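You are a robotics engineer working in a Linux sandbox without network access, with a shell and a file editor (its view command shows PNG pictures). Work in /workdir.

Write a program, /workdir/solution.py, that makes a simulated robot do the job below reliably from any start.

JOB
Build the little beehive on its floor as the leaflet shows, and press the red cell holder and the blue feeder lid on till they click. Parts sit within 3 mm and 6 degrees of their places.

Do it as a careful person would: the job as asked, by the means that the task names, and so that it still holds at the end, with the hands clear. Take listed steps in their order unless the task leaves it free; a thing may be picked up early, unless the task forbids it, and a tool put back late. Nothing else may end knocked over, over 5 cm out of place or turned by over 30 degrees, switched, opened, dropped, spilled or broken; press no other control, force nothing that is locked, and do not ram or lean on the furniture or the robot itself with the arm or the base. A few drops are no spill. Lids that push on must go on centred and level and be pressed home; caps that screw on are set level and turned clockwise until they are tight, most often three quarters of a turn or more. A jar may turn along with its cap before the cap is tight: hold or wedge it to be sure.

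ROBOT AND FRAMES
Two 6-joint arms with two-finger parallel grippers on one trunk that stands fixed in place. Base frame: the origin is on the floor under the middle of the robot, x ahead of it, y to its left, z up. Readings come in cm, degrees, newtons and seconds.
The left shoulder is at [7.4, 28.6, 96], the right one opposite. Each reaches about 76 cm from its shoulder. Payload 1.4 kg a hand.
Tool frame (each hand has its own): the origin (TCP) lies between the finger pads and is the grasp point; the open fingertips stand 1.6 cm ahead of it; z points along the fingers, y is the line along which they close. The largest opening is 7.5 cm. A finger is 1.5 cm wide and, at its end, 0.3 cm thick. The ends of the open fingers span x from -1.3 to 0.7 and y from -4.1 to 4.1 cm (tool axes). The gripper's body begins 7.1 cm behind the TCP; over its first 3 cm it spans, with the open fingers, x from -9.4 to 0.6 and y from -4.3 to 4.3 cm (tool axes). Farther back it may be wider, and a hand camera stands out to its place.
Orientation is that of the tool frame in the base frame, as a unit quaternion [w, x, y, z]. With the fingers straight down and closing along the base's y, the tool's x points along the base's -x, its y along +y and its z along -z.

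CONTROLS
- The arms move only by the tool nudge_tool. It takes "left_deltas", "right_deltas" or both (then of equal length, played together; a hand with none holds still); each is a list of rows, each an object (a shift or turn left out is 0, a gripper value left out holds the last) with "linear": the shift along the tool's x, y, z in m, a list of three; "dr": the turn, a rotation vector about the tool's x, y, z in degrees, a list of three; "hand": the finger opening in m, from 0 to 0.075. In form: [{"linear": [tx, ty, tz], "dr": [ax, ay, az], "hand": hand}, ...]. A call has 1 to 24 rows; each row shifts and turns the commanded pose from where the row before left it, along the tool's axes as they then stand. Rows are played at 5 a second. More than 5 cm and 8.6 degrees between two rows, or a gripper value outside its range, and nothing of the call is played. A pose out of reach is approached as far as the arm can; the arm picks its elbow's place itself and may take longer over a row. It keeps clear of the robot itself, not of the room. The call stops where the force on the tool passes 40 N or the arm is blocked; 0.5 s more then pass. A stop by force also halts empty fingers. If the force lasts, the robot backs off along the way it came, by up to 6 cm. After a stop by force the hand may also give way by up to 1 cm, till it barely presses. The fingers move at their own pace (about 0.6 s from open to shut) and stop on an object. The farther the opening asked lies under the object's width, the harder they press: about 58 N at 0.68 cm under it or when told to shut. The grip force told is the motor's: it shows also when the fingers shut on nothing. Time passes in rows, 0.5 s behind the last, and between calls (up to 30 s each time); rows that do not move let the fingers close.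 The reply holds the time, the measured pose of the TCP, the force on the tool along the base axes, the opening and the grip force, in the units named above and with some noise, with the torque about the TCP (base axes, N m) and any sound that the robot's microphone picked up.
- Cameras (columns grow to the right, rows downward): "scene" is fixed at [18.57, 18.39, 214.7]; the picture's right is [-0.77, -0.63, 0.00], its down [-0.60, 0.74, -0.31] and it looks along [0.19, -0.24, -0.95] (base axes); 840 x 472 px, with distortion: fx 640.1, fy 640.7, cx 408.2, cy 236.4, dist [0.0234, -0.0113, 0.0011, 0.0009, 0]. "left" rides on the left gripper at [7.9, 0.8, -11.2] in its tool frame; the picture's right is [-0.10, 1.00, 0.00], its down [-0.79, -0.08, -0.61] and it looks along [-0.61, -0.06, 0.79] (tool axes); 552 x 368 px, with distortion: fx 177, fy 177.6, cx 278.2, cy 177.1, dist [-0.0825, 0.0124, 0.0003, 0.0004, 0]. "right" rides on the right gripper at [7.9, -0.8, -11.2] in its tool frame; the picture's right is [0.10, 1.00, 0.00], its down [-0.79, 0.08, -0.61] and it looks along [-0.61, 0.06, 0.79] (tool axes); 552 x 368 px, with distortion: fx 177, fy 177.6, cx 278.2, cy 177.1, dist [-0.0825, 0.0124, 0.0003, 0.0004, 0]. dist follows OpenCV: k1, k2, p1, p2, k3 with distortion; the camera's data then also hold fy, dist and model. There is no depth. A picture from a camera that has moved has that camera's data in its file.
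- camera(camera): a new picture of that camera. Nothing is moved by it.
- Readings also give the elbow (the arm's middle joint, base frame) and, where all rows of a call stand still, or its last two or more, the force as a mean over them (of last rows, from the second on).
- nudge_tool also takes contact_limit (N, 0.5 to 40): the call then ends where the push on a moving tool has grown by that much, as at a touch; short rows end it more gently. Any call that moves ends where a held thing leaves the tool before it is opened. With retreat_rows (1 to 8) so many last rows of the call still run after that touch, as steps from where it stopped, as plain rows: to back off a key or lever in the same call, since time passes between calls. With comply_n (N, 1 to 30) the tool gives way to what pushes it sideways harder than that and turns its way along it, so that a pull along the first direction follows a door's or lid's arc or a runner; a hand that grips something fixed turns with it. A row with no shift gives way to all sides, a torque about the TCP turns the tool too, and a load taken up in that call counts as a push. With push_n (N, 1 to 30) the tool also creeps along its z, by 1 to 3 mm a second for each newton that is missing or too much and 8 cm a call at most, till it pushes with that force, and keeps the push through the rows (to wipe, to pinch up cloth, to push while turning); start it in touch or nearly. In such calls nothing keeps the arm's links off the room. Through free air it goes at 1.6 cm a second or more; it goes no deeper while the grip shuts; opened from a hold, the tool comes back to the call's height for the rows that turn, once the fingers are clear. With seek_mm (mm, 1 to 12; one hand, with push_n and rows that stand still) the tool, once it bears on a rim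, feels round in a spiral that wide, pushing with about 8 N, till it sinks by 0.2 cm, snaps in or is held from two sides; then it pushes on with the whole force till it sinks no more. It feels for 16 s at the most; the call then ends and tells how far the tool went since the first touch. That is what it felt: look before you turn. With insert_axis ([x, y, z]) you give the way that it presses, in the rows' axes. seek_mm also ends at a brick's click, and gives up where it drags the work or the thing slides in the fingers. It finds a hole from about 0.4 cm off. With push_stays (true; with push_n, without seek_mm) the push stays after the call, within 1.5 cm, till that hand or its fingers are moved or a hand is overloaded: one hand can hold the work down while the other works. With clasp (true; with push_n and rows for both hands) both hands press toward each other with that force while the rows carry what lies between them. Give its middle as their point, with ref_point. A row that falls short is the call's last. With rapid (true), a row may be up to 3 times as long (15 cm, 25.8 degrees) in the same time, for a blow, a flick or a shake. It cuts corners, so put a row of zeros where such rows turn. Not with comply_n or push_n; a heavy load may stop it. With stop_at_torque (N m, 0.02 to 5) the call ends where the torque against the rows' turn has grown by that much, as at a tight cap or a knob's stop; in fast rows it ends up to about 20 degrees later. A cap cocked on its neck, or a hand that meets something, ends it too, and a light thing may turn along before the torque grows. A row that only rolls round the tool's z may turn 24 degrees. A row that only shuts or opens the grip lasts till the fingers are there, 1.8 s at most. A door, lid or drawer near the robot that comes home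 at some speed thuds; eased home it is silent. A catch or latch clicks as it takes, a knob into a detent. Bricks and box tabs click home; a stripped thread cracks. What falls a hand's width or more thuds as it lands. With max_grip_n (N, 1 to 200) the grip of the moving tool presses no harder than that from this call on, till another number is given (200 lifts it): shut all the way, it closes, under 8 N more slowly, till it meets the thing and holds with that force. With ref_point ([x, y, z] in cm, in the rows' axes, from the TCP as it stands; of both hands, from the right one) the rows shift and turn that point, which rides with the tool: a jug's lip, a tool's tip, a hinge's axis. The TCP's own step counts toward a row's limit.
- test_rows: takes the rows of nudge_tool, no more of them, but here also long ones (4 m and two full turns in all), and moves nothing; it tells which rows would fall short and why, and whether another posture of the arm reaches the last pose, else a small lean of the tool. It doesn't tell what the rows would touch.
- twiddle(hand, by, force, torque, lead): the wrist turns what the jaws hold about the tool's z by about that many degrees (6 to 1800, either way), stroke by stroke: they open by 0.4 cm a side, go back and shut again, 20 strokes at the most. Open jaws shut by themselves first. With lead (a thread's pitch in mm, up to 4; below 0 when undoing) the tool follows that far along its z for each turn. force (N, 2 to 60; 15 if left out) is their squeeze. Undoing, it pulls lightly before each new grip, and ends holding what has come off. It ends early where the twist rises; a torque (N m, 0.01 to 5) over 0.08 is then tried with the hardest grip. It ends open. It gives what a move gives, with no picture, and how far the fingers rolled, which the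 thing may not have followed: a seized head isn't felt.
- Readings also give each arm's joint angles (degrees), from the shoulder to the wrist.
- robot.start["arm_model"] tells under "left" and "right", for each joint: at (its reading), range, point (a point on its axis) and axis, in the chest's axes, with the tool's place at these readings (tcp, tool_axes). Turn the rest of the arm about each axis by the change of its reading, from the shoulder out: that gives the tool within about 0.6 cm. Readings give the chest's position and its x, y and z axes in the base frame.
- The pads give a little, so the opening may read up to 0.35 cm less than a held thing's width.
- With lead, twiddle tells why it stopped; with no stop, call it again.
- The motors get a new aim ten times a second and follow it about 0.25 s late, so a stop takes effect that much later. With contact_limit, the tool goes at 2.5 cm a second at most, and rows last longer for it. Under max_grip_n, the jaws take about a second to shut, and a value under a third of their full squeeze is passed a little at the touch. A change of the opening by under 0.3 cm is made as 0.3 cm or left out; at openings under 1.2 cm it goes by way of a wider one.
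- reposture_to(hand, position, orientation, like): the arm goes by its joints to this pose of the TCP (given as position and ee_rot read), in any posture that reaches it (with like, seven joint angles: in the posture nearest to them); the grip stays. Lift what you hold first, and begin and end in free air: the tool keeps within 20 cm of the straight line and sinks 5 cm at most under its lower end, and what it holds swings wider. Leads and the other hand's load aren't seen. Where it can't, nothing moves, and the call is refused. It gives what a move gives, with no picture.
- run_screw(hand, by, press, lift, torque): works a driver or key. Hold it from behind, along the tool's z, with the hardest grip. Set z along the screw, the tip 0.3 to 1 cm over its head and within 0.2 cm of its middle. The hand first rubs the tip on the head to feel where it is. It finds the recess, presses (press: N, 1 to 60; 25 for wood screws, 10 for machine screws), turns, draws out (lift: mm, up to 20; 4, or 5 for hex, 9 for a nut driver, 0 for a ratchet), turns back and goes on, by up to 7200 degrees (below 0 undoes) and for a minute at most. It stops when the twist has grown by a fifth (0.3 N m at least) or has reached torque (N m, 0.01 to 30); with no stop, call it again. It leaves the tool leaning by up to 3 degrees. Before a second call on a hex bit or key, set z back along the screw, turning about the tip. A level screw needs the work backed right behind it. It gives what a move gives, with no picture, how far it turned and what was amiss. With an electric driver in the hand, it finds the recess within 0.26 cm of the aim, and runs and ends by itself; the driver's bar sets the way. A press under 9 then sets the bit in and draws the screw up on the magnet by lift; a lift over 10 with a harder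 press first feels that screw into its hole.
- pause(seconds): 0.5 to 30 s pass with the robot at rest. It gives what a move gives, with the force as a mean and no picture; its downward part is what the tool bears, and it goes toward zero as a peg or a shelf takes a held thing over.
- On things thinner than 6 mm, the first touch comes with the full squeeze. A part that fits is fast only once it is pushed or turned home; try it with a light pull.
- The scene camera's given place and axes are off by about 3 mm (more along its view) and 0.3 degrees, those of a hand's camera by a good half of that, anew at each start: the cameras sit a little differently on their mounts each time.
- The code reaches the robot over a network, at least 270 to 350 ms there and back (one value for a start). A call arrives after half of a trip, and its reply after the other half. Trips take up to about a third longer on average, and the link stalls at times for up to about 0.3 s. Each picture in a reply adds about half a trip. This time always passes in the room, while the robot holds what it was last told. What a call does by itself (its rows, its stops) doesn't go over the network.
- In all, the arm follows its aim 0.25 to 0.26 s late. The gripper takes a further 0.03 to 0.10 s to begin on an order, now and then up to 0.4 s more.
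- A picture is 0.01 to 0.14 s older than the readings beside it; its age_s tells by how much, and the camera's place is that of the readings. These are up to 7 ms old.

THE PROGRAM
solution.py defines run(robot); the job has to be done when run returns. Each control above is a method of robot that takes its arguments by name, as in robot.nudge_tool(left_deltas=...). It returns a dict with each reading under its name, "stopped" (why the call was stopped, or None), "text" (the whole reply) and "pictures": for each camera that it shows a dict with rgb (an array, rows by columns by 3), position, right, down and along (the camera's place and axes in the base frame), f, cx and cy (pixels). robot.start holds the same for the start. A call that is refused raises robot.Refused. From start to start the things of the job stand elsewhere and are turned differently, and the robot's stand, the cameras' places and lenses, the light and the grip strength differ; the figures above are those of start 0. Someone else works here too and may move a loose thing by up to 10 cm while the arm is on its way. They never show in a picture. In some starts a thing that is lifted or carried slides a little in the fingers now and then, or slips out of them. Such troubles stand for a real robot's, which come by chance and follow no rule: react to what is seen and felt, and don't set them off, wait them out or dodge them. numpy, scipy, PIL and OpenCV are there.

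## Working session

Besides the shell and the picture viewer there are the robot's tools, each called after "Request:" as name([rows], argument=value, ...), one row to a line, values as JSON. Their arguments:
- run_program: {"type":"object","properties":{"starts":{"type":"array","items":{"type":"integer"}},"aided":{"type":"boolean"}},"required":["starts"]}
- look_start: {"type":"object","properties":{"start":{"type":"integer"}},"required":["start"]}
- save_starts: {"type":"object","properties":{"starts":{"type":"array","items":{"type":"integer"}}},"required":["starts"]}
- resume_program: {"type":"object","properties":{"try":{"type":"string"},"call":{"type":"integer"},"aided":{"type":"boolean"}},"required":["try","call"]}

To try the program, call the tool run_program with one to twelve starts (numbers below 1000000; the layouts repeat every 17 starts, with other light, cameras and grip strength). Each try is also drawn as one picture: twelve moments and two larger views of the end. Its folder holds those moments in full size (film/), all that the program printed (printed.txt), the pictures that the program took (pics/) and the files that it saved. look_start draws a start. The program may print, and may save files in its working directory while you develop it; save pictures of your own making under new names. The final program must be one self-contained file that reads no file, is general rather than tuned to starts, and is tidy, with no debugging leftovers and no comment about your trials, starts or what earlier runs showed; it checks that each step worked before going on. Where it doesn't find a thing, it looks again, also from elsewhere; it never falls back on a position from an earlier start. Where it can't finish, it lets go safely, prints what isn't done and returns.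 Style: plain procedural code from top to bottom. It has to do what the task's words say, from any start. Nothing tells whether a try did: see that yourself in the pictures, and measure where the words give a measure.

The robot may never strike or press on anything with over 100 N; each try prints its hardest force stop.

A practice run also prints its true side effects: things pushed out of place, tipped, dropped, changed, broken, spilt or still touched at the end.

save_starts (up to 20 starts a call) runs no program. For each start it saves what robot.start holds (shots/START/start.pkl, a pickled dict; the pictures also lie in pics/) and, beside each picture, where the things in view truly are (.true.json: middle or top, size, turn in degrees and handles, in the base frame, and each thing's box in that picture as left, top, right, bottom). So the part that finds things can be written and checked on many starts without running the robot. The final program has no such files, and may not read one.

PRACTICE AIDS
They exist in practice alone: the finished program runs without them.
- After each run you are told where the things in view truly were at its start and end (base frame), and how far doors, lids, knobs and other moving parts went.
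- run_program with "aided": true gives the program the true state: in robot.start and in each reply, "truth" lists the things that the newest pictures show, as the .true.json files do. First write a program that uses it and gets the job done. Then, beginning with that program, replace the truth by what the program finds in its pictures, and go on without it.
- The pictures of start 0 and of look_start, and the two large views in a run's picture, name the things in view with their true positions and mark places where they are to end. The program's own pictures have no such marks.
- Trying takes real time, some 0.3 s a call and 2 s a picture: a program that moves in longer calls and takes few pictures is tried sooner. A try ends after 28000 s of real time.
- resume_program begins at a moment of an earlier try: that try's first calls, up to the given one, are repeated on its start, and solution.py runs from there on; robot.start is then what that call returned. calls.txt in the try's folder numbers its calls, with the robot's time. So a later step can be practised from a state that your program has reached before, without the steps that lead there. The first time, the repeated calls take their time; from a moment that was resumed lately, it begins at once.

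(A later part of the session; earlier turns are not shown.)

```bash
cd /workdir && cat mk.sh && wc -l src/* dev/* && cat src/a_geometry.py src/b_shapes.py src/c_arm.py src/d_world.py
```

```text
#!/bin/bash
cd /workdir; if [ "$1" = final ]; then cat src/*.py > solution.py; else cat src/*.py dev/hook.py $1 > solution.py; fi; python -c "import ast;ast.parse(open('solution.py').read())"; wc -l solution.py
     79 src/a_geometry.py
    111 src/b_shapes.py
     74 src/c_arm.py
    110 src/d_world.py
    148 src/e_fit.py
    106 src/f_parts.py
    224 src/g_find.py
    375 src/h_plan.py
    244 src/i_move.py
    187 src/j_look.py
    322 src/k_job.py
     12 dev/al.py
     14 dev/ba.pkl
     56 dev/ba.py
     12 dev/ba2.pkl
     25 dev/bias.py
     25 dev/blk.py
     26 dev/cal.py
     33 dev/cal2.py
  20836 dev/col.pkl
     27 dev/col.py
     71 dev/core.py
   1291 dev/cr.pkl
     20 dev/cr.py
     76 dev/df.py
     29 dev/dims.py
     18 dev/e1.py
     24 dev/e10.py
     25 dev/e11.py
     32 dev/e2.py
     26 dev/e3.py
     35 dev/e4.py
     46 dev/e5.py
     12 dev/e6.py
     24 dev/e7.py
      7 dev/e8.py
     16 dev/e9.py
      4 dev/ed.py
     39 dev/explib.py
     30 dev/fing.py
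     16 dev/fr.py
     92 dev/hook.py
    152 dev/kin.py
     18 dev/kin0.py
   1891 dev/matches.pkl
     41 dev/mock.py
     11 dev/p4.pkl
      3 dev/p6.pkl
     27 dev/rect.py
     26 dev/rp.py
     24 dev/rv.py
      8 dev/sheet.py
      9 dev/show.py
      3 dev/t.py
     32 dev/tf.py
     30 dev/tp.py
     10 dev/tru.py
     28 dev/w1.pkl
     27 dev/w10.pkl
     25 dev/w11.pkl
     22 dev/w12.pkl
     19 dev/w13.pkl
     24 dev/w14.pkl
     24 dev/w15.pkl
     27 dev/w2.pkl
     24 dev/w4.pkl
     22 dev/w5.pkl
     25 dev/w8.pkl
     24 dev/w9.pkl
   9899 dev/wt.pkl
     34 dev/wt.py
      8 dev/zoom.py
  37496 total
"""Builds the little beehive as its leaflet shows.

Every part has a shape model whose edges are fitted to the cameras' pictures. The fits tell where the parts are, where
the hands truly are and how a part sits in the fingers; the hands are steered by them. Lengths are in cm, angles in
degrees, poses are 4 x 4 matrices, and a part's origin is the middle of its underside.
"""
import itertools

import cv2
import numpy as np
from scipy.ndimage import binary_fill_holes
from scipy.spatial import ConvexHull
from scipy.spatial.transform import Rotation

# ---------------------------------------------------------------------------------------------------------- geometry

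UP = np.array([0.0, 0.0, 1.0])


def pose(place=(0, 0, 0), axes=np.eye(3)):
    out = np.eye(4)
    out[:3, :3], out[:3, 3] = axes, place
    return out


def turned(x=0.0, y=0.0, z=0.0):
    """The pose that turns by the rotation vector (x, y, z)."""
    return pose(axes=cv2.Rodrigues(np.radians([float(x), float(y), float(z)]))[0])


def shifted(x=0.0, y=0.0, z=0.0):
    return pose((x, y, z))


def stepped(step):
    """The pose of a step: three shifts and a rotation vector."""
    return shifted(*step[:3]) @ turned(*step[3:])


def inverse(frame):
    return pose(-frame[:3, :3].T @ frame[:3, 3], frame[:3, :3].T)


def step_between(first, second):
    """The step, in the first pose's axes, that leads to the second."""
    change = inverse(first) @ second
    return np.r_[change[:3, 3], Rotation.from_matrix(change[:3, :3]).as_rotvec(degrees=True)]


def between(first, second, share):
    return first @ stepped(step_between(first, second) * share)


def carried(frame, points):
    return points @ frame[:3, :3].T + frame[:3, 3]


def into(frame, points):
    return (points - frame[:3, 3]) @ frame[:3, :3]


def length(vectors):
    return np.sqrt(np.sum(np.square(vectors), axis=-1))


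def unit(vectors):
    return vectors / (length(vectors)[..., None] + 1e-12)


def yaw_of(frame):
    return np.degrees(np.arctan2(frame[1, 0] - frame[0, 1], frame[0, 0] + frame[1, 1]))


def tilt_of(frame):
    return np.degrees(np.arccos(np.clip(frame[2, 2], -1, 1)))


def wrapped(angle, period=360.0):
    return (angle + period / 2) % period - period / 2


# ------------------------------------------------------------------------------------------------------------ shapes
# A box is (x from, x to, y from, y to, z from, z to); a tube is (x, y, inner radius, outer radius, z from, z to).

def mirrored(box, axes):
    """The box and its mirror images in x, y or both."""
    boxes = [tuple(box)]
    if "x" in axes:
        boxes += [(-b[1], -b[0]) + b[2:] for b in boxes]
    if "y" in axes:
        boxes += [b[:2] + (-b[3], -b[2]) + b[4:] for b in boxes]
    return boxes


def depth_outside(shape, points):
    """How far the points lie outside the shape; below zero inside."""
    depth = np.full(len(points), np.inf)
    for box in shape["boxes"]:
        over = np.maximum(box[0::2] - points, points - box[1::2])
        depth = np.minimum(depth, length(np.maximum(over, 0)) + np.minimum(over.max(axis=1), 0))
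    for x, y, inner, outer, low, high in shape["tubes"]:
        radius = np.hypot(points[:, 0] - x, points[:, 1] - y)
        across = np.maximum(radius - outer, inner - radius) if inner else radius - outer
        over = np.c_[across, np.maximum(low - points[:, 2], points[:, 2] - high)]
        depth = np.minimum(depth, length(np.maximum(over, 0)) + np.minimum(over.max(axis=1), 0))
    return depth


def circle(x, y, radius, z, spacing):
    angles = np.linspace(0, 2 * np.pi, max(12, int(2 * np.pi * radius / spacing)), endpoint=False)
    outward = np.c_[np.cos(angles), np.sin(angles), 0 * angles]
    return np.array([x, y, z]) + radius * outward, np.cross(UP, outward), outward


def make_shape(boxes=(), tubes=(), holes=(), spacing=0.3):
    """A shape with points along its creases. Holes (x, y, radius, z) only add their rims."""
    shape = {"boxes": np.array(boxes, float).reshape(-1, 6), "tubes": np.array(tubes, float).reshape(-1, 6)}
    lines = []
    for box, axis, i, j in itertools.product(shape["boxes"], range(3), (0, 1), (0, 1)):
        first, second = (axis + 1) % 3, (axis + 2) % 3
        low, high = box[2 * axis:2 * axis + 2]
        count = max(1, int((high - low) / spacing))
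        points = np.zeros((count, 3))
        points[:, axis] = low + (np.arange(count) + 0.5) * (high - low) / count
        points[:, first], points[:, second] = box[2 * first + i], box[2 * second + j]
        lines.append([points] + [np.tile(np.eye(3)[k], (count, 1)) for k in (axis, first)])
    for x, y, inner, outer, low, high in shape["tubes"]:
        lines += [circle(x, y, radius, z, spacing / 2) for radius in (inner, outer) if radius for z in (low, high)]
    points, along, across = (np.vstack(column) for column in zip(*lines))
    third = np.cross(along, across)
    filled = sum(depth_outside(shape, points + 0.02 * (i * across + j * third)) < 0 for i in (-1, 1) for j in (-1, 1))
    keep = np.flatnonzero(filled % 2 == 1)
    keep = keep[np.unique(np.round(np.c_[points, along][keep], 2), axis=0, return_index=True)[1]]
    rims = [circle(*hole, spacing / 2) for hole in holes]
    shape["points"] = np.vstack([points[keep]] + [rim[0] for rim in rims])
    shape["along"] = np.vstack([along[keep]] + [rim[1] for rim in rims])
    shape["low"], shape["high"] = shape["points"].min(axis=0), shape["points"].max(axis=0)
    return shape


def outline_of(shape, eye):
    """Points on the shape's edges as seen from eye, with the edges' directions."""
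    points, along = [shape["points"]], [shape["along"]]
    for x, y, _, radius, low, high in shape["tubes"]:
        bearing = np.arctan2(eye[1] - y, eye[0] - x)
        spread = np.arccos(radius / max(np.hypot(eye[0] - x, eye[1] - y), radius))
        heights = np.arange(low + 0.1, high - 0.05, 0.15)
        for angle in (bearing - spread, bearing + spread):
            points.append(np.array([x + radius * np.cos(angle), y + radius * np.sin(angle), 0]) + np.outer(heights, UP))
            along.append(np.tile(UP, (len(heights), 1)))
    return np.vstack(points), np.vstack(along)


def slab(eye, rays, low, high):
    """Where the rays enter and leave the space between low and high, as shares of their length."""
    first, second = (low - eye) / rays, (high - eye) / rays
    return np.minimum(first, second), np.maximum(first, second)


def within_radius(eye, rays, radius):
    """Where the rays enter and leave an upright cylinder round the origin."""
    square, cross = np.sum(rays[:, :2] ** 2, axis=1), rays[:, :2] @ eye[:2]
    root = cross ** 2 - square * (eye[:2] @ eye[:2] - radius ** 2)
    half = np.where(root > 0, np.sqrt(np.abs(root)), -1e9)
    return (-cross - half) / square, (-cross + half) / square


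def first_hit(shape, eye, points, grown=0.0):
    """The share of the way from eye to each point at which the shape, grown a little, is met; inf for none."""
    rays = points - eye
    rays = np.where(np.abs(rays) < 1e-9, 1e-9, rays)
    hit = np.full(len(points), np.inf)
    enter, leave = slab(eye, rays, shape["low"] - abs(grown), shape["high"] + abs(grown))
    near = np.flatnonzero(enter.max(axis=1) < leave.min(axis=1))
    rays = rays[near]
    spans = []
    for box in shape["boxes"]:
        enter, leave = slab(eye, rays, box[0::2] - grown, box[1::2] + grown)
        spans.append((enter.max(axis=1), leave.min(axis=1)))
    for x, y, inner, outer, low, high in shape["tubes"]:
        top, bottom = slab(eye[2], rays[:, 2], low - grown, high + grown)
        enter, leave = within_radius(eye - (x, y, 0), rays, outer + grown)
        enter, leave = np.maximum(enter, top), np.minimum(leave, bottom)
        if inner:
            hollow_from, hollow_to = within_radius(eye - (x, y, 0), rays, inner - grown)
            enter = np.where((hollow_from < enter) & (enter < hollow_to), hollow_to, enter)
        spans.append((enter, leave))
    for enter, leave in spans:
        hit[near] = np.minimum(hit[near], np.where((enter < leave) & (enter > 0), enter, np.inf))
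    return hit


# --------------------------------------------------------------------------------------------------------------- arms
# Joint angles are counted here as: swing, shoulder, elbow, wrist pitch, wrist yaw, roll; the same way on both arms.

HANDS = ("left", "right")
ARM_FOOT = {"left": np.array([6.0, 30.0, 96.0]), "right": np.array([6.0, -30.0, 96.0])}
LINKS = np.array([[0, 0, 0], [2, 0, 0], [0, 0, 26.4], [-6, 0, 24.5], [0, 0, 7.4], [0, 0, 0], [4.4, 0, 16.63]])
JOINT_AXES = np.eye(3)[[2, 1, 1, 1, 0, 2]]
JOINT_LOW = np.array([-140.0, -88.0, 14.0, -88.0, -88.0, -118.0])
JOINT_HIGH = np.array([140.0, 118.0, 175.0, 88.0, 88.0, 118.0])


def joint_frames(hand, joints):
    """The frames of the six joints and, last, of the tool."""
    frames = [pose(ARM_FOOT[hand])]
    for link, axis, angle in zip(LINKS, JOINT_AXES, joints):
        frames.append(frames[-1] @ shifted(*link) @ turned(*axis * angle))
    return frames[1:] + [frames[-1] @ shifted(*LINKS[6])]


def tool_at(hand, joints):
    return joint_frames(hand, joints)[6]


def joints_for(hand, tools):
    """The joint angles for one tool pose or a stack of them; out of reach, the elbow's angle falls under its range."""
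    axes = tools[..., :3, :3]
    wrist = tools[..., :3, 3] - axes @ LINKS[6] - ARM_FOOT[hand]
    swing = np.arctan2(wrist[..., 1], wrist[..., 0])
    cos, sin = np.cos(swing)[..., None], np.sin(swing)[..., None]
    outward, sideways = cos * axes[..., 0, :] + sin * axes[..., 1, :], cos * axes[..., 1, :] - sin * axes[..., 0, :]
    pitch = np.arctan2(outward[..., 2], axes[..., 2, 2]) % (2 * np.pi)
    out = length(wrist[..., :2]) - LINKS[1, 0] - LINKS[4, 2] * np.sin(pitch)
    up = wrist[..., 2] - LINKS[4, 2] * np.cos(pitch)
    upper, fore = length(LINKS[2:4])
    cos_bend = (out ** 2 + up ** 2 - upper ** 2 - fore ** 2) / (2 * upper * fore)
    bend = np.arccos(np.clip(cos_bend, -1, 1)) - np.maximum(cos_bend - 1, 0)
    shoulder = np.arctan2(out, up) - np.arctan2(fore * np.sin(bend), upper + fore * np.cos(bend))
    elbow = bend - np.arctan2(LINKS[3, 0], LINKS[3, 2])
    yaw, roll = np.arcsin(np.clip(-sideways[..., 2], -1, 1)), np.arctan2(sideways[..., 0], sideways[..., 1])
    return np.degrees(np.stack([swing, shoulder, elbow, pitch - shoulder - elbow, yaw, roll], axis=-1))


def jacobian(hand, joints):
    """The tool's shift and turn, in the base's axes, for a degree of each joint."""
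    frames = joint_frames(hand, joints)
    axes = np.array([frame[:3, :3] @ axis for frame, axis in zip(frames, JOINT_AXES)])
    levers = frames[6][:3, 3] - np.array([frame[:3, 3] for frame in frames[:6]])
    return np.vstack([np.radians(np.cross(axes, levers)).T, axes.T])


def read_tool(reply, hand):
    return pose(reply[hand + "_position"], Rotation.from_quat(np.roll(reply[hand + "_ee_rot"], -1)).as_matrix())


def read_joints(reply, hand):
    """The joint angles, from their own coarse readings and the finer reading of the tool's position."""
    side = 1 if hand == "right" else -1
    joints = (np.delete(reply[hand + "_joint angles"], 2) - [0, 0, 0, 0, 90, 0]) * [side, 1, 1, 1, side, side]
    chest = pose(reply["chest position"], np.transpose(reply["chest axes"])) @ shifted(z=-ARM_FOOT[hand][2])
    missing = into(chest, np.array(reply[hand + "_position"])) - tool_at(hand, joints)[:3, 3]
    rates = jacobian(hand, joints)[:3]
    return joints + rates.T @ np.linalg.solve(rates @ rates.T + 0.03 * np.eye(3), missing)


def row_between(first, second):
    step = step_between(first, second)
    return {"linear": (step[:3] / 100).tolist(), "dr": step[3:].tolist()}


def tool_pose(place, heading=0.0, pitch=0.0, roll=0.0):
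    """The tool with its fingers down, then pitched toward the heading and rolled about the fingers."""
    return shifted(*place) @ turned(z=heading) @ turned(y=180 - pitch) @ turned(z=roll)


# -------------------------------------------------------------------------------------------------------------- world
# WORLD holds what the program believes: each body's pose, relative to its parent where it has one. A held part is a
# child of its hand, a part that is built in is a child of the part that carries it, and a thing that has yet to be
# found is a child of "nowhere".

WORLD = {"nowhere": {"parent": None, "pose": np.eye(4)}}
ARMS = {hand: {"error": np.zeros(9)} for hand in HANDS}
RANDOM = np.random.default_rng(0)


class Trouble(Exception):
    """A step has not worked."""


def where(name):
    body = WORLD[name]
    return body["pose"] if body["parent"] is None else where(body["parent"]) @ body["pose"]


def put(name, frame, parent=None):
    WORLD[name] = {"parent": parent, "pose": frame if parent is None else inverse(where(parent)) @ frame}


def forget(name):
    put(name, where(name), "nowhere")


def lineage(name):
    return [] if name is None else [name] + lineage(WORLD[name]["parent"])


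def things():
    return [name for name in WORLD if name in SHAPES and "nowhere" not in lineage(name)]


def loose_things():
    return [name for name in things() if WORLD[name]["parent"] is None and name != "floor"]


def true_tool(hand, joints):
    """Where the tool truly is at these readings. An arm's error is six joint angles and a shift."""
    error = ARMS[hand]["error"]
    return shifted(*error[6:]) @ tool_at(hand, joints + error[:6])


def joints_to_read(hand, tool):
    error = ARMS[hand]["error"]
    return joints_for(hand, shifted(*-error[6:]) @ tool) - error[:6]


def corners(x, y, z):
    return np.array(list(itertools.product(x, y, z)), float)


def make_hull(points):
    hull = ConvexHull(points)
    return {"corners": points[hull.vertices], "planes": np.unique(np.round(hull.equations, 4), axis=0),
            "faces": points[hull.simplices]}


# The hand in the tool's axes; a finger as it stands on the side of +y with the grip shut.
FINGER_NECK = corners((-2.6, 0.65), (0, 0.58), (-1.2,))
FINGER_HULLS = [make_hull(np.vstack([corners((-0.35, 0.65), (0, 0.2), (1.6,)), FINGER_NECK])),
                make_hull(np.vstack([FINGER_NECK, corners((-6.0, 0.65), (0, 2.3), (-5.4,)),
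                                     corners((-7.5, 0.65), (0, 2.3), (-7.2,))]))]
PALM_HULLS = [make_hull(corners((-9.4, 0.65), (-4.3, 4.3), (-10.1, -6.4))),
              make_hull(corners((-7.4, -1.4), (-3.0, 3.0), (-19.0, -10.1)))]
CAMERA_HULLS = [make_hull(corners((6.8, 10.2), (-2.2, 2.2), (-13.6, -10.0))),
                make_hull(corners((-1.4, 8.0), (-1.2, 1.2), (-14.5, -12.0)))]
LINK_HULLS = {1: make_hull(corners((-4.5, 4.5), (-5.0, 5.0), (-4.0, 31.0))),
              2: make_hull(corners((-9.5, -2.0), (-4.0, 4.0), (-4.0, 28.0))),
              3: make_hull(corners((-8.5, 3.5), (-3.5, 3.5), (-3.0, 10.5)))}


def robot_hulls(hand, with_camera=True):
    """The arm's convex pieces, each with its pose."""
    tool, half = where(hand), ARMS[hand]["opening"] / 2
    frames = joint_frames(hand, ARMS[hand]["joints"])
    pieces = [(hull, frames[index]) for index, hull in LINK_HULLS.items()]
    pieces += [(hull, tool) for hull in PALM_HULLS + (CAMERA_HULLS if with_camera else [])]
    return pieces + [(hull, tool @ np.diag([1, side, 1, 1]) @ shifted(y=half))
                     for hull in FINGER_HULLS for side in (-1, 1)]


def hull_hides(hull, eye, points, grown):
    normals, offsets = hull["planes"][:, :3], hull["planes"][:, 3] - grown
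    rates = (points - eye) @ normals.T
    shares = -(normals @ eye + offsets) / np.where(np.abs(rates) < 1e-9, 1e-9, rates)
    return np.where(rates < 0, shares, 0).max(axis=1) < np.minimum(np.where(rates >= 0, shares, 1).min(axis=1), 1)


def robot_hides(camera, points):
    eye = where(camera)[:3, 3]
    hidden = np.zeros(len(points), bool)
    for hand in HANDS:
        own = hand in lineage(camera)
        for hull, frame in robot_hulls(hand, with_camera=not own):
            hidden |= hull_hides(hull, into(frame, eye), into(frame, points), 0.15 if own else 0.4)
    return hidden


def things_hide(camera, points, names):
    eye = where(camera)[:3, 3]
    hidden = np.zeros(len(points), bool)
    for name in names:
        frame = where(name)
        hidden |= first_hit(SHAPES[name], into(frame, eye), into(frame, points), -0.02) < 1
    return hidden
```

```bash
cd /workdir && cat src/e_fit.py src/f_parts.py
```

```text
# ------------------------------------------------------------------------------------- fitting the shapes to pictures

PROFILE_STEP = 0.5      # pixels between the samples across an edge
EDGE_NOISE = 1.0        # pixels


def make_view(camera, picture):
    image = np.ascontiguousarray(picture["rgb"][..., :3], np.float32)
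    lens = (picture["f"], picture.get("fy", picture["f"]), picture["cx"], picture["cy"], *picture.get("dist", [0] * 5))
    return {"camera": camera + " camera", "image": image, "soft": cv2.GaussianBlur(image, (0, 0), 0.6), "lens": lens}


def camera_pose(picture):
    axes = np.transpose([picture["right"], picture["down"], picture["along"]])
    return pose(picture["position"], Rotation.from_matrix(axes).as_matrix())


def project(view, points):
    """The pixels of points in the base frame, and whether they lie in the picture."""
    fx, fy, cx, cy, k1, k2, p1, p2, k3 = view["lens"]
    local = into(where(view["camera"]), points)
    depth = np.maximum(local[..., 2], 1e-3)
    x, y = np.clip(local[..., 0] / depth, -3, 3), np.clip(local[..., 1] / depth, -3, 3)
    square = x * x + y * y
    radial = 1 + square * (k1 + square * (k2 + square * k3))
    u = cx + fx * (x * radial + 2 * p1 * x * y + p2 * (square + 2 * x * x))
    v = cy + fy * (y * radial + 2 * p2 * x * y + p1 * (square + 2 * y * y))
    rows, columns = view["image"].shape[:2]
    inside = (local[..., 2] > 1) & (u > 2) & (u < columns - 3) & (v > 2) & (v < rows - 3)
    return np.stack([u, v], axis=-1), inside & (square < 1.5 * (cx ** 2 + cy ** 2) / fx ** 2)


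def colours_at(image, pixels):
    """The picture's values at rows of pixels."""
    return cv2.remap(image, pixels.astype(np.float32), None, cv2.INTER_CUBIC, borderMode=cv2.BORDER_REPLICATE)


def visible_edges(view, names):
    """The points on these bodies' edges that the view should show, each in its body's own frame."""
    eye = where(view["camera"])[:3, 3]
    edges = {}
    for name in names:
        frame = where(name)
        points, along = outline_of(OUTLINES[name], into(frame, eye))
        world = carried(frame, points)
        pixels, inside = project(view, world)
        run = length(project(view, world + along @ frame[:3, :3].T * 0.25)[0] - pixels)
        keep = np.flatnonzero(inside & (np.cumsum(np.minimum(run / 2, 1)) % 1 < run / 2))
        if name in SHAPES:
            keep = keep[~things_hide(view["camera"], world[keep], things())]
            keep = keep[~robot_hides(view["camera"], world[keep])]
        if len(keep):
            edges[name] = points[keep], along[keep]
    return edges


def measure_edges(view, edges, reach):
    """For each edge point: how its pixel moves across the edge, and the picture's edges within reach of it."""
    world = np.vstack([carried(where(name), points) for name, (points, _) in edges.items()])
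    along = np.vstack([along @ where(name)[:3, :3].T for name, (_, along) in edges.items()])
    pixels = project(view, world)[0]
    motion = np.stack([project(view, world + 0.01 * axis)[0] - pixels for axis in np.eye(3)], axis=-1) / 0.01
    tangent = unit(np.einsum("nij,nj->ni", motion, along))
    normal = tangent[:, ::-1] * (1, -1)
    offsets = np.arange(-reach - 1, reach + 1.1, PROFILE_STEP)
    across = pixels[:, None] + offsets[:, None] * normal[:, None]
    profile = sum(colours_at(view["soft"], across + shift * tangent[:, None]) for shift in (-1.2, 0, 1.2)) / 3
    slope = length(profile[:, 2:] - profile[:, :-2]) / (2 * PROFILE_STEP)
    before, middle, after = slope[:, :-2], slope[:, 1:-1], slope[:, 2:]
    contrast = middle / (length(profile[:, 2:-2]) + 50)
    quality = np.where((middle > before) & (middle >= after) & (contrast > 0.015), contrast / (contrast + 0.06), 0)
    exact = offsets[2:-2] + PROFILE_STEP * (after - before) / np.maximum(4 * middle - 2 * before - 2 * after, 1e-6)
    best = np.argsort(-quality, axis=1)[:, :max(3, int(reach * 0.6))]
    return {"camera": view["camera"], "world": world, "push": np.einsum("ni,nij->nj", normal, motion),
            "owner": np.concatenate([[name] * len(points) for name, (points, _) in edges.items()]),
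            "offset": np.take_along_axis(exact, best, 1), "quality": np.take_along_axis(quality, best, 1)}


def edge_rates(found, name):
    """How far each edge point moves across its edge, in pixels, for each unit of a step of this body."""
    frame = where(name)
    moved = [owner for owner in set(found["owner"]) if name in lineage(owner)]
    sign = np.isin(found["owner"], moved).astype(float) - (name in lineage(found["camera"]))
    push = found["push"] @ frame[:3, :3] * sign[:, None]
    return np.c_[push, np.radians(np.cross(into(frame, found["world"]), push))]


def nearest_edges(offset, quality, expected, gate):
    """For expected offsets, with any number of leading axes: the likeliest edge's offset and its weight."""
    weight = quality / (1 + ((offset - expected[..., None]) / gate) ** 2) ** 2
    best = weight.argmax(axis=-1)[..., None]
    return np.take_along_axis(offset + 0 * weight, best, -1)[..., 0], np.take_along_axis(weight, best, -1)[..., 0]


def lock_on(views, names, body, spread, tries=150):
    """Moves one body to the best of many local fits, begun at random within its spread."""
    edges = [(view, visible_edges(view, names)) for view in views]
    edges = [(view, seen) for view, seen in edges if seen]
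    rates = [edge_rates(measure_edges(view, seen, 2), body) * spread for view, seen in edges]
    if not edges or np.count_nonzero(length(np.vstack(rates))) < 12:
        return
    rates = np.vstack(rates)
    used = RANDOM.permutation(np.flatnonzero(length(rates)))[:400]
    reach = int(np.clip(2.5 * np.percentile(length(rates[used]), 80) + 3, 5, 30))
    found = [measure_edges(view, seen, reach) for view, seen in edges]
    offset, quality = (np.vstack([part[key] for part in found])[used] for key in ("offset", "quality"))
    rates = rates[used]
    grid = np.arange(-reach - 6, reach + 6.1, 0.25)
    squares = (rates[:, :, None] * rates[:, None]).reshape(-1, 36)
    steps = RANDOM.normal(size=(tries, 6)) * np.linspace(0, 1.4, tries)[:, None] ** 0.5
    for gate in (4.0, 2.5, 1.5):
        targets, weights = nearest_edges(offset, quality, grid[:, None] + 0 * offset[:, 0], gate)
        for _ in range(4):
            cells = np.clip(np.rint((steps @ rates.T - grid[0]) / 0.25), 0, len(grid) - 1).astype(int)
            target, weight = (np.take_along_axis(table, cells, 0) for table in (targets, weights))
            normal = (weight @ squares).reshape(-1, 6, 6) + np.eye(6) * gate ** 2
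            steps = np.linalg.solve(normal, ((weight * target) @ rates)[..., None])[..., 0]
    best = np.argmax(weight.sum(axis=1) - (0.3 + len(used) / 300) * np.sum(steps ** 2, axis=1))
    WORLD[body]["pose"] = WORLD[body]["pose"] @ stepped(steps[best] * spread)


def refine(views, names, spreads, expected):
    """Fits all bodies in spreads together, each held toward its expected pose. Returns for each name how many edge
    points should show and what share of them does."""
    bodies = list(spreads)
    scale = np.concatenate([spreads[body] for body in bodies])
    tally = {name: np.zeros(2) for name in names}
    for gates in ((2.0, 1.5, 1.2), (1.2, 1.0, 1.0, 1.0)):
        edges = [(view, visible_edges(view, names)) for view in views]
        found = [measure_edges(view, seen, 4) for view, seen in edges if seen]
        if not found:
            return {name: (0, 0.0) for name in names}
        rates = np.vstack([np.hstack([edge_rates(part, body) for body in bodies]) for part in found]) * scale
        offset, quality = (np.vstack([part[key] for part in found]) for key in ("offset", "quality"))
        strayed = np.concatenate([step_between(expected[body], WORLD[body]["pose"]) for body in bodies]) / scale
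        step = np.zeros(len(scale))
        for gate in gates:
            target, weight = nearest_edges(offset, quality, rates @ step, gate)
            weighted = rates.T * weight / EDGE_NOISE ** 2
            step = np.linalg.solve(weighted @ rates + np.eye(len(scale)), weighted @ target - strayed)
        for body, change in zip(bodies, (step * scale).reshape(-1, 6)):
            WORLD[body]["pose"] = WORLD[body]["pose"] @ stepped(change)
    owner = np.concatenate([part["owner"] for part in found])
    matched = ((np.abs(offset - (rates @ step)[:, None]) < 0.8) & (quality > 0)).any(axis=1)
    return {name: (np.sum(owner == name), matched[owner == name].sum() / max(1, np.sum(owner == name)))
            for name in names}


# -------------------------------------------------------------------------------------------------------------- parts
# The hive's x runs along its long side, and its entrance faces -y.

TABLE = 74.0
FRAMES = ["frame 1", "frame 2", "frame 3", "frame 4"]
SMALL = ["grille", "block", "holder", "dish", "cup", "lid"]
ORDER = ["grille", "block", "box", *FRAMES, "dummy", "crown", "holder", "dish", "cup", "lid", "roof"]

SHAPES = {
    "floor": make_shape(
        mirrored((7.7, 8.9, 5.3, 6.5, 0, 0.4), "xy") + mirrored((4.2, 8.9, -6.5, 6.5, 0.4, 0.8), "x")
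        + mirrored((-4.2, 4.2, 2.7, 6.5, 0.4, 0.8), "y") + mirrored((4.95, 8.9, -6.5, 6.5, 0.8, 1.4), "x")
        + mirrored((-4.95, 4.95, 3.45, 6.5, 0.8, 1.4), "y") + mirrored((7.5, 8.9, -6.5, 6.5, 1.4, 3.0), "x")
        + mirrored((3.55, 7.5, -6.5, -5.5, 1.4, 3.0), "x") + mirrored((6.75, 7.35, 4.75, 5.35, 1.4, 3.9), "xy")
        + mirrored((2.6, 3.4, -5.25, -5.0, 1.4, 1.7), "x") + mirrored((2.6, 3.4, -6.9, -6.65, 1.4, 1.7), "x")
        + [(-7.5, 7.5, 5.5, 6.5, 1.4, 3.0), (-5.5, 5.5, -9.5, -6.5, 1.0, 1.4)]),
    "grille": make_shape([(-4.8, 4.8, -3.3, 3.3, 0, 0.4), (-2, 2, -0.55, 0.55, 0.4, 1.6)]),
    "block": make_shape([(-3.4, 3.4, -0.6, 0.6, 0.7, 1.55)] + mirrored((1.07, 3.4, -0.6, 0.6, 0, 0.7), "x")),
    "box": make_shape(
        mirrored((7.5, 8.9, -6.5, 6.5, 0, 9), "x") + mirrored((-7.5, 7.5, 5.5, 6.5, 0, 8), "y")
        + mirrored((-7.5, 7.5, 6.1, 6.5, 8, 9), "y") + mirrored((0.9, 2.1, 5.5, 6.1, 8, 9), "xy")
        + mirrored((3.9, 5.1, 5.5, 6.1, 8, 9), "xy") + mirrored((6.9, 7.5, 5.5, 6.1, 8, 9), "xy"),
        [(x, 0, 0, 0.25, 9, 9.75) for x in (-8.2, 8.2)]),
    **dict.fromkeys(FRAMES, make_shape(
        [(-0.8, 0.8, -6, 6, 6.7, 7.6), (-0.6, 0.6, -4.4, 4.4, 0, 0.65), (-0.3, 0.3, -4.4, 4.4, 0.65, 6.7)]
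        + mirrored((-0.6, 0.6, 4.4, 5, 0, 6.7), "y"))),
    "dummy": make_shape([(-0.8, 0.8, -6, 6, 6.7, 7.6), (-0.5, 0.5, -5, 5, 0, 6.7)]),
    "crown": make_shape([(-8.9, 8.9, -6.5, 6.5, 0, 0.8), (0.6, 1.9, -3.1, 3.1, 0.8, 2.4)],
                        holes=[(-4.2, 0, 1.14, 0.8), (4.8, 0, 0.94, 0.8), (-8.2, 0, 0.35, 0.8), (8.2, 0, 0.35, 0.8)]),
    "holder": make_shape(tubes=[(0, 0, 0, 0.78, 0, 0.68), (0, 0, 0, 1.36, 0.68, 1.95)]),
    "dish": make_shape(tubes=[(0, 0, 0, 1.0, 0, 0.6), (0, 0, 0, 3.0, 0.6, 0.9), (0, 0, 2.67, 3.0, 0.9, 3.0),
                              (0, 0, 0, 0.65, 0.9, 2.3)]),
    "cup": make_shape(tubes=[(0, 0, 0, 1.22, 0, 1.87)]),
    "lid": make_shape(tubes=[(0, 0, 0, 2.6, 0, 0.4), (0, 0, 0, 2.97, 0.38, 0.67), (0, 0, 0, 0.85, 0.67, 1.8)]),
    "roof": make_shape([(-9.8, 9.8, -7.4, 7.4, 0, 5.9), (-10, 10, -7.6, 7.6, 5.9, 6.05),
                        (-4.45, 4.45, -0.9, 0.9, 6.05, 7.8)]),
    "stand": make_shape(
        [(-8.5, 8.5, -6.3, 6.3, 0, 0.6)] + mirrored((-8.5, 8.5, 5.4, 6.3, 0.6, 7.9), "y")
        + mirrored((1.1, 2.3, 5.4, 6.3, 7.9, 8.2), "xy") + mirrored((4.5, 5.7, 5.4, 6.3, 7.9, 8.2), "xy")
        + mirrored((7.9, 8.5, 5.4, 6.3, 7.9, 8.2), "xy")),
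    "leaflet": make_shape([(-21, 21, 0, 14, 0, 0.1)], spacing=0.8),
    "sheet": make_shape([(-21, 21, 0, 29.7, 0, 0.2)], spacing=0.8)}
IN_STAND = {name: shifted(x, 0, 1.2) for name, x in zip(FRAMES + ["dummy"], (-6.8, -3.4, 3.4, 6.8, 0))}
COMES_WITH = {"stand": IN_STAND, "leaflet": {"sheet": shifted(z=0.8) @ turned(x=59)}}


def finger_outline(opening):
    """Points along the edges at which a hand's camera sees its own fingers against the room."""
    knots = np.array([(-4.4, 0.09, -3.4), (-1.58, -0.05, 0.02), (-0.35, -0.03, 1.49), (0.65, 0.03, 1.6),
                      (0.65, 0.24, 1.6), (0.6, 0.75, -1.08), (0.72, 2.0, -4.39)]) + (0, opening / 2, 0)
    lines = [np.linspace(knots[i], knots[i + 1], 15) * (1, side, 1) for i in (0, 1, 2, 4, 5) for side in (-1, 1)]
    return {"points": np.vstack([(line[1:] + line[:-1]) / 2 for line in lines]), "tubes": [],
            "along": unit(np.vstack([np.diff(line, axis=0) for line in lines]))}


OUTLINES = {**SHAPES, **dict.fromkeys(HANDS, finger_outline(7.5))}


def make_rim(height, key=0.0, play=(0.09, 0.09), roomy=True):
    """An edge that a part can catch on, at a height above its seat. key: the height, in the part, of what has to fit.
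    play: how far off it may be in x and y. roomy: whether there is room for a run-up above the edge."""
    return {"height": height, "key": key * UP, "play": np.array(play), "roomy": roomy}


def make_part(fold, weight, holds, carrier=None, seat=(0, 0, 0), rims=(make_rim(0),), lift=0.0, clicks=False):
    """fold: in how many turns the part looks the same. weight: in newtons. holds: where the fingertips take it, as
    (x, y, z, heading, width). lift: from how high it has to come straight down."""
    grasps = [(tool_pose((x, y, z + 0.5 * abs(np.sin(np.radians(pitch)))), heading, pitch) @ shifted(-0.15, 0, -1.6),
               width, ((pitch - 10) / 20 if clicks else pitch / 55) ** 2 + 3 * (width > 6.5))
              for x, y, z, heading, width in holds for pitch in np.arange(-30, 61, 7.5)]
    return {"turns": np.array([turned(z=360 * i / fold) for i in range(fold)]), "round": fold > 2, "weight": weight,
            **{column: np.array(values) for column, values in zip(("grasps", "widths", "costs"), zip(*grasps))},
            "carrier": carrier, "seat": shifted(*seat), "rims": rims, "lift": max(lift, rims[0]["height"]),
            "clicks": clicks}


PARTS = {
    "floor": make_part(1, 2.0, [(x, -0.4, 1.75, heading, 1.4) for x in (-8.2, 8.2) for heading in (-90, 90)]
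                       + [(0, 6, 1.75, heading, 1.0) for heading in (0, 180)]),
    "grille": make_part(2, 0.3, [(0, 0, 0.65, 0, 1.1)], "floor", (0, 0, 0.85), [make_rim(0.55)], 3.1),
    "block": make_part(2, 0.1, [(0, 0, 0.4, 0, 1.2), (0, 0, 0.4, 90, 6.8)], "floor", (0, -5.95, 1.4),
                       [make_rim(1.6, play=(0.09, 0.13)), make_rim(0.4, play=(0.3, 0.09), roomy=False)]),
    "box": make_part(2, 2.6, [(side * 8.2, 0, 6.8, 90, 1.4) for side in (-1, 1)]
                     + [(0, side * 6, 6.3, 0, 1.0) for side in (-1, 1)], "floor", (0, 0, 3), [make_rim(0.9)]),
    **{name: make_part(2, 0.5, [(0, 0, 6.65, 90, 1.6)], "box", (x, 0, 1.3),
                       [make_rim(6.7, play=(0.35, 0.22), roomy=False), make_rim(1.0, key=6.7)], 8.3)
       for name, x in zip(FRAMES + ["dummy"], (-6, -3, 0, 3, 6))},
    "crown": make_part(1, 1.2, [(1.25, 0, 1.05, heading, 1.3) for heading in (-90, 90)], "box", (0, 0, 9.05),
                       [make_rim(0.75)]),
    "holder": make_part(24, 0.1, [(0, 0, 1.05, 0, 2.8)], "crown", (4.8, 0, 0.14), [make_rim(0.66)], 2.4, clicks=True),
    "dish": make_part(24, 0.3, [(0, 0, 1.3, 0, 6.0)], "crown", (-4.2, 0, 0.2), [make_rim(0.6)], 2.2),
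    "cup": make_part(24, 0.1, [(0, 0, 0.7, 0, 2.5)], "dish", (0, 0, 0.85), [make_rim(1.45)], 2.1),
    "lid": make_part(24, 0.2, [(0, 0, 0.9, 0, 1.7)], "dish", (0, 0, 2.6), [make_rim(0.4)], clicks=True),
    "roof": make_part(2, 3.0, [(x, 0, 6.4, 0, 1.8) for x in (0.5, 2)], "crown", (0, 0, -0.65), [make_rim(1.45)], 5.3)}
BUILT = []


def seat_in_hive(name):
    part = PARTS[name]
    return part["seat"] if part["carrier"] is None else seat_in_hive(part["carrier"]) @ part["seat"]


def seat_of(name):
    return where(PARTS[name]["carrier"]) @ PARTS[name]["seat"]
```

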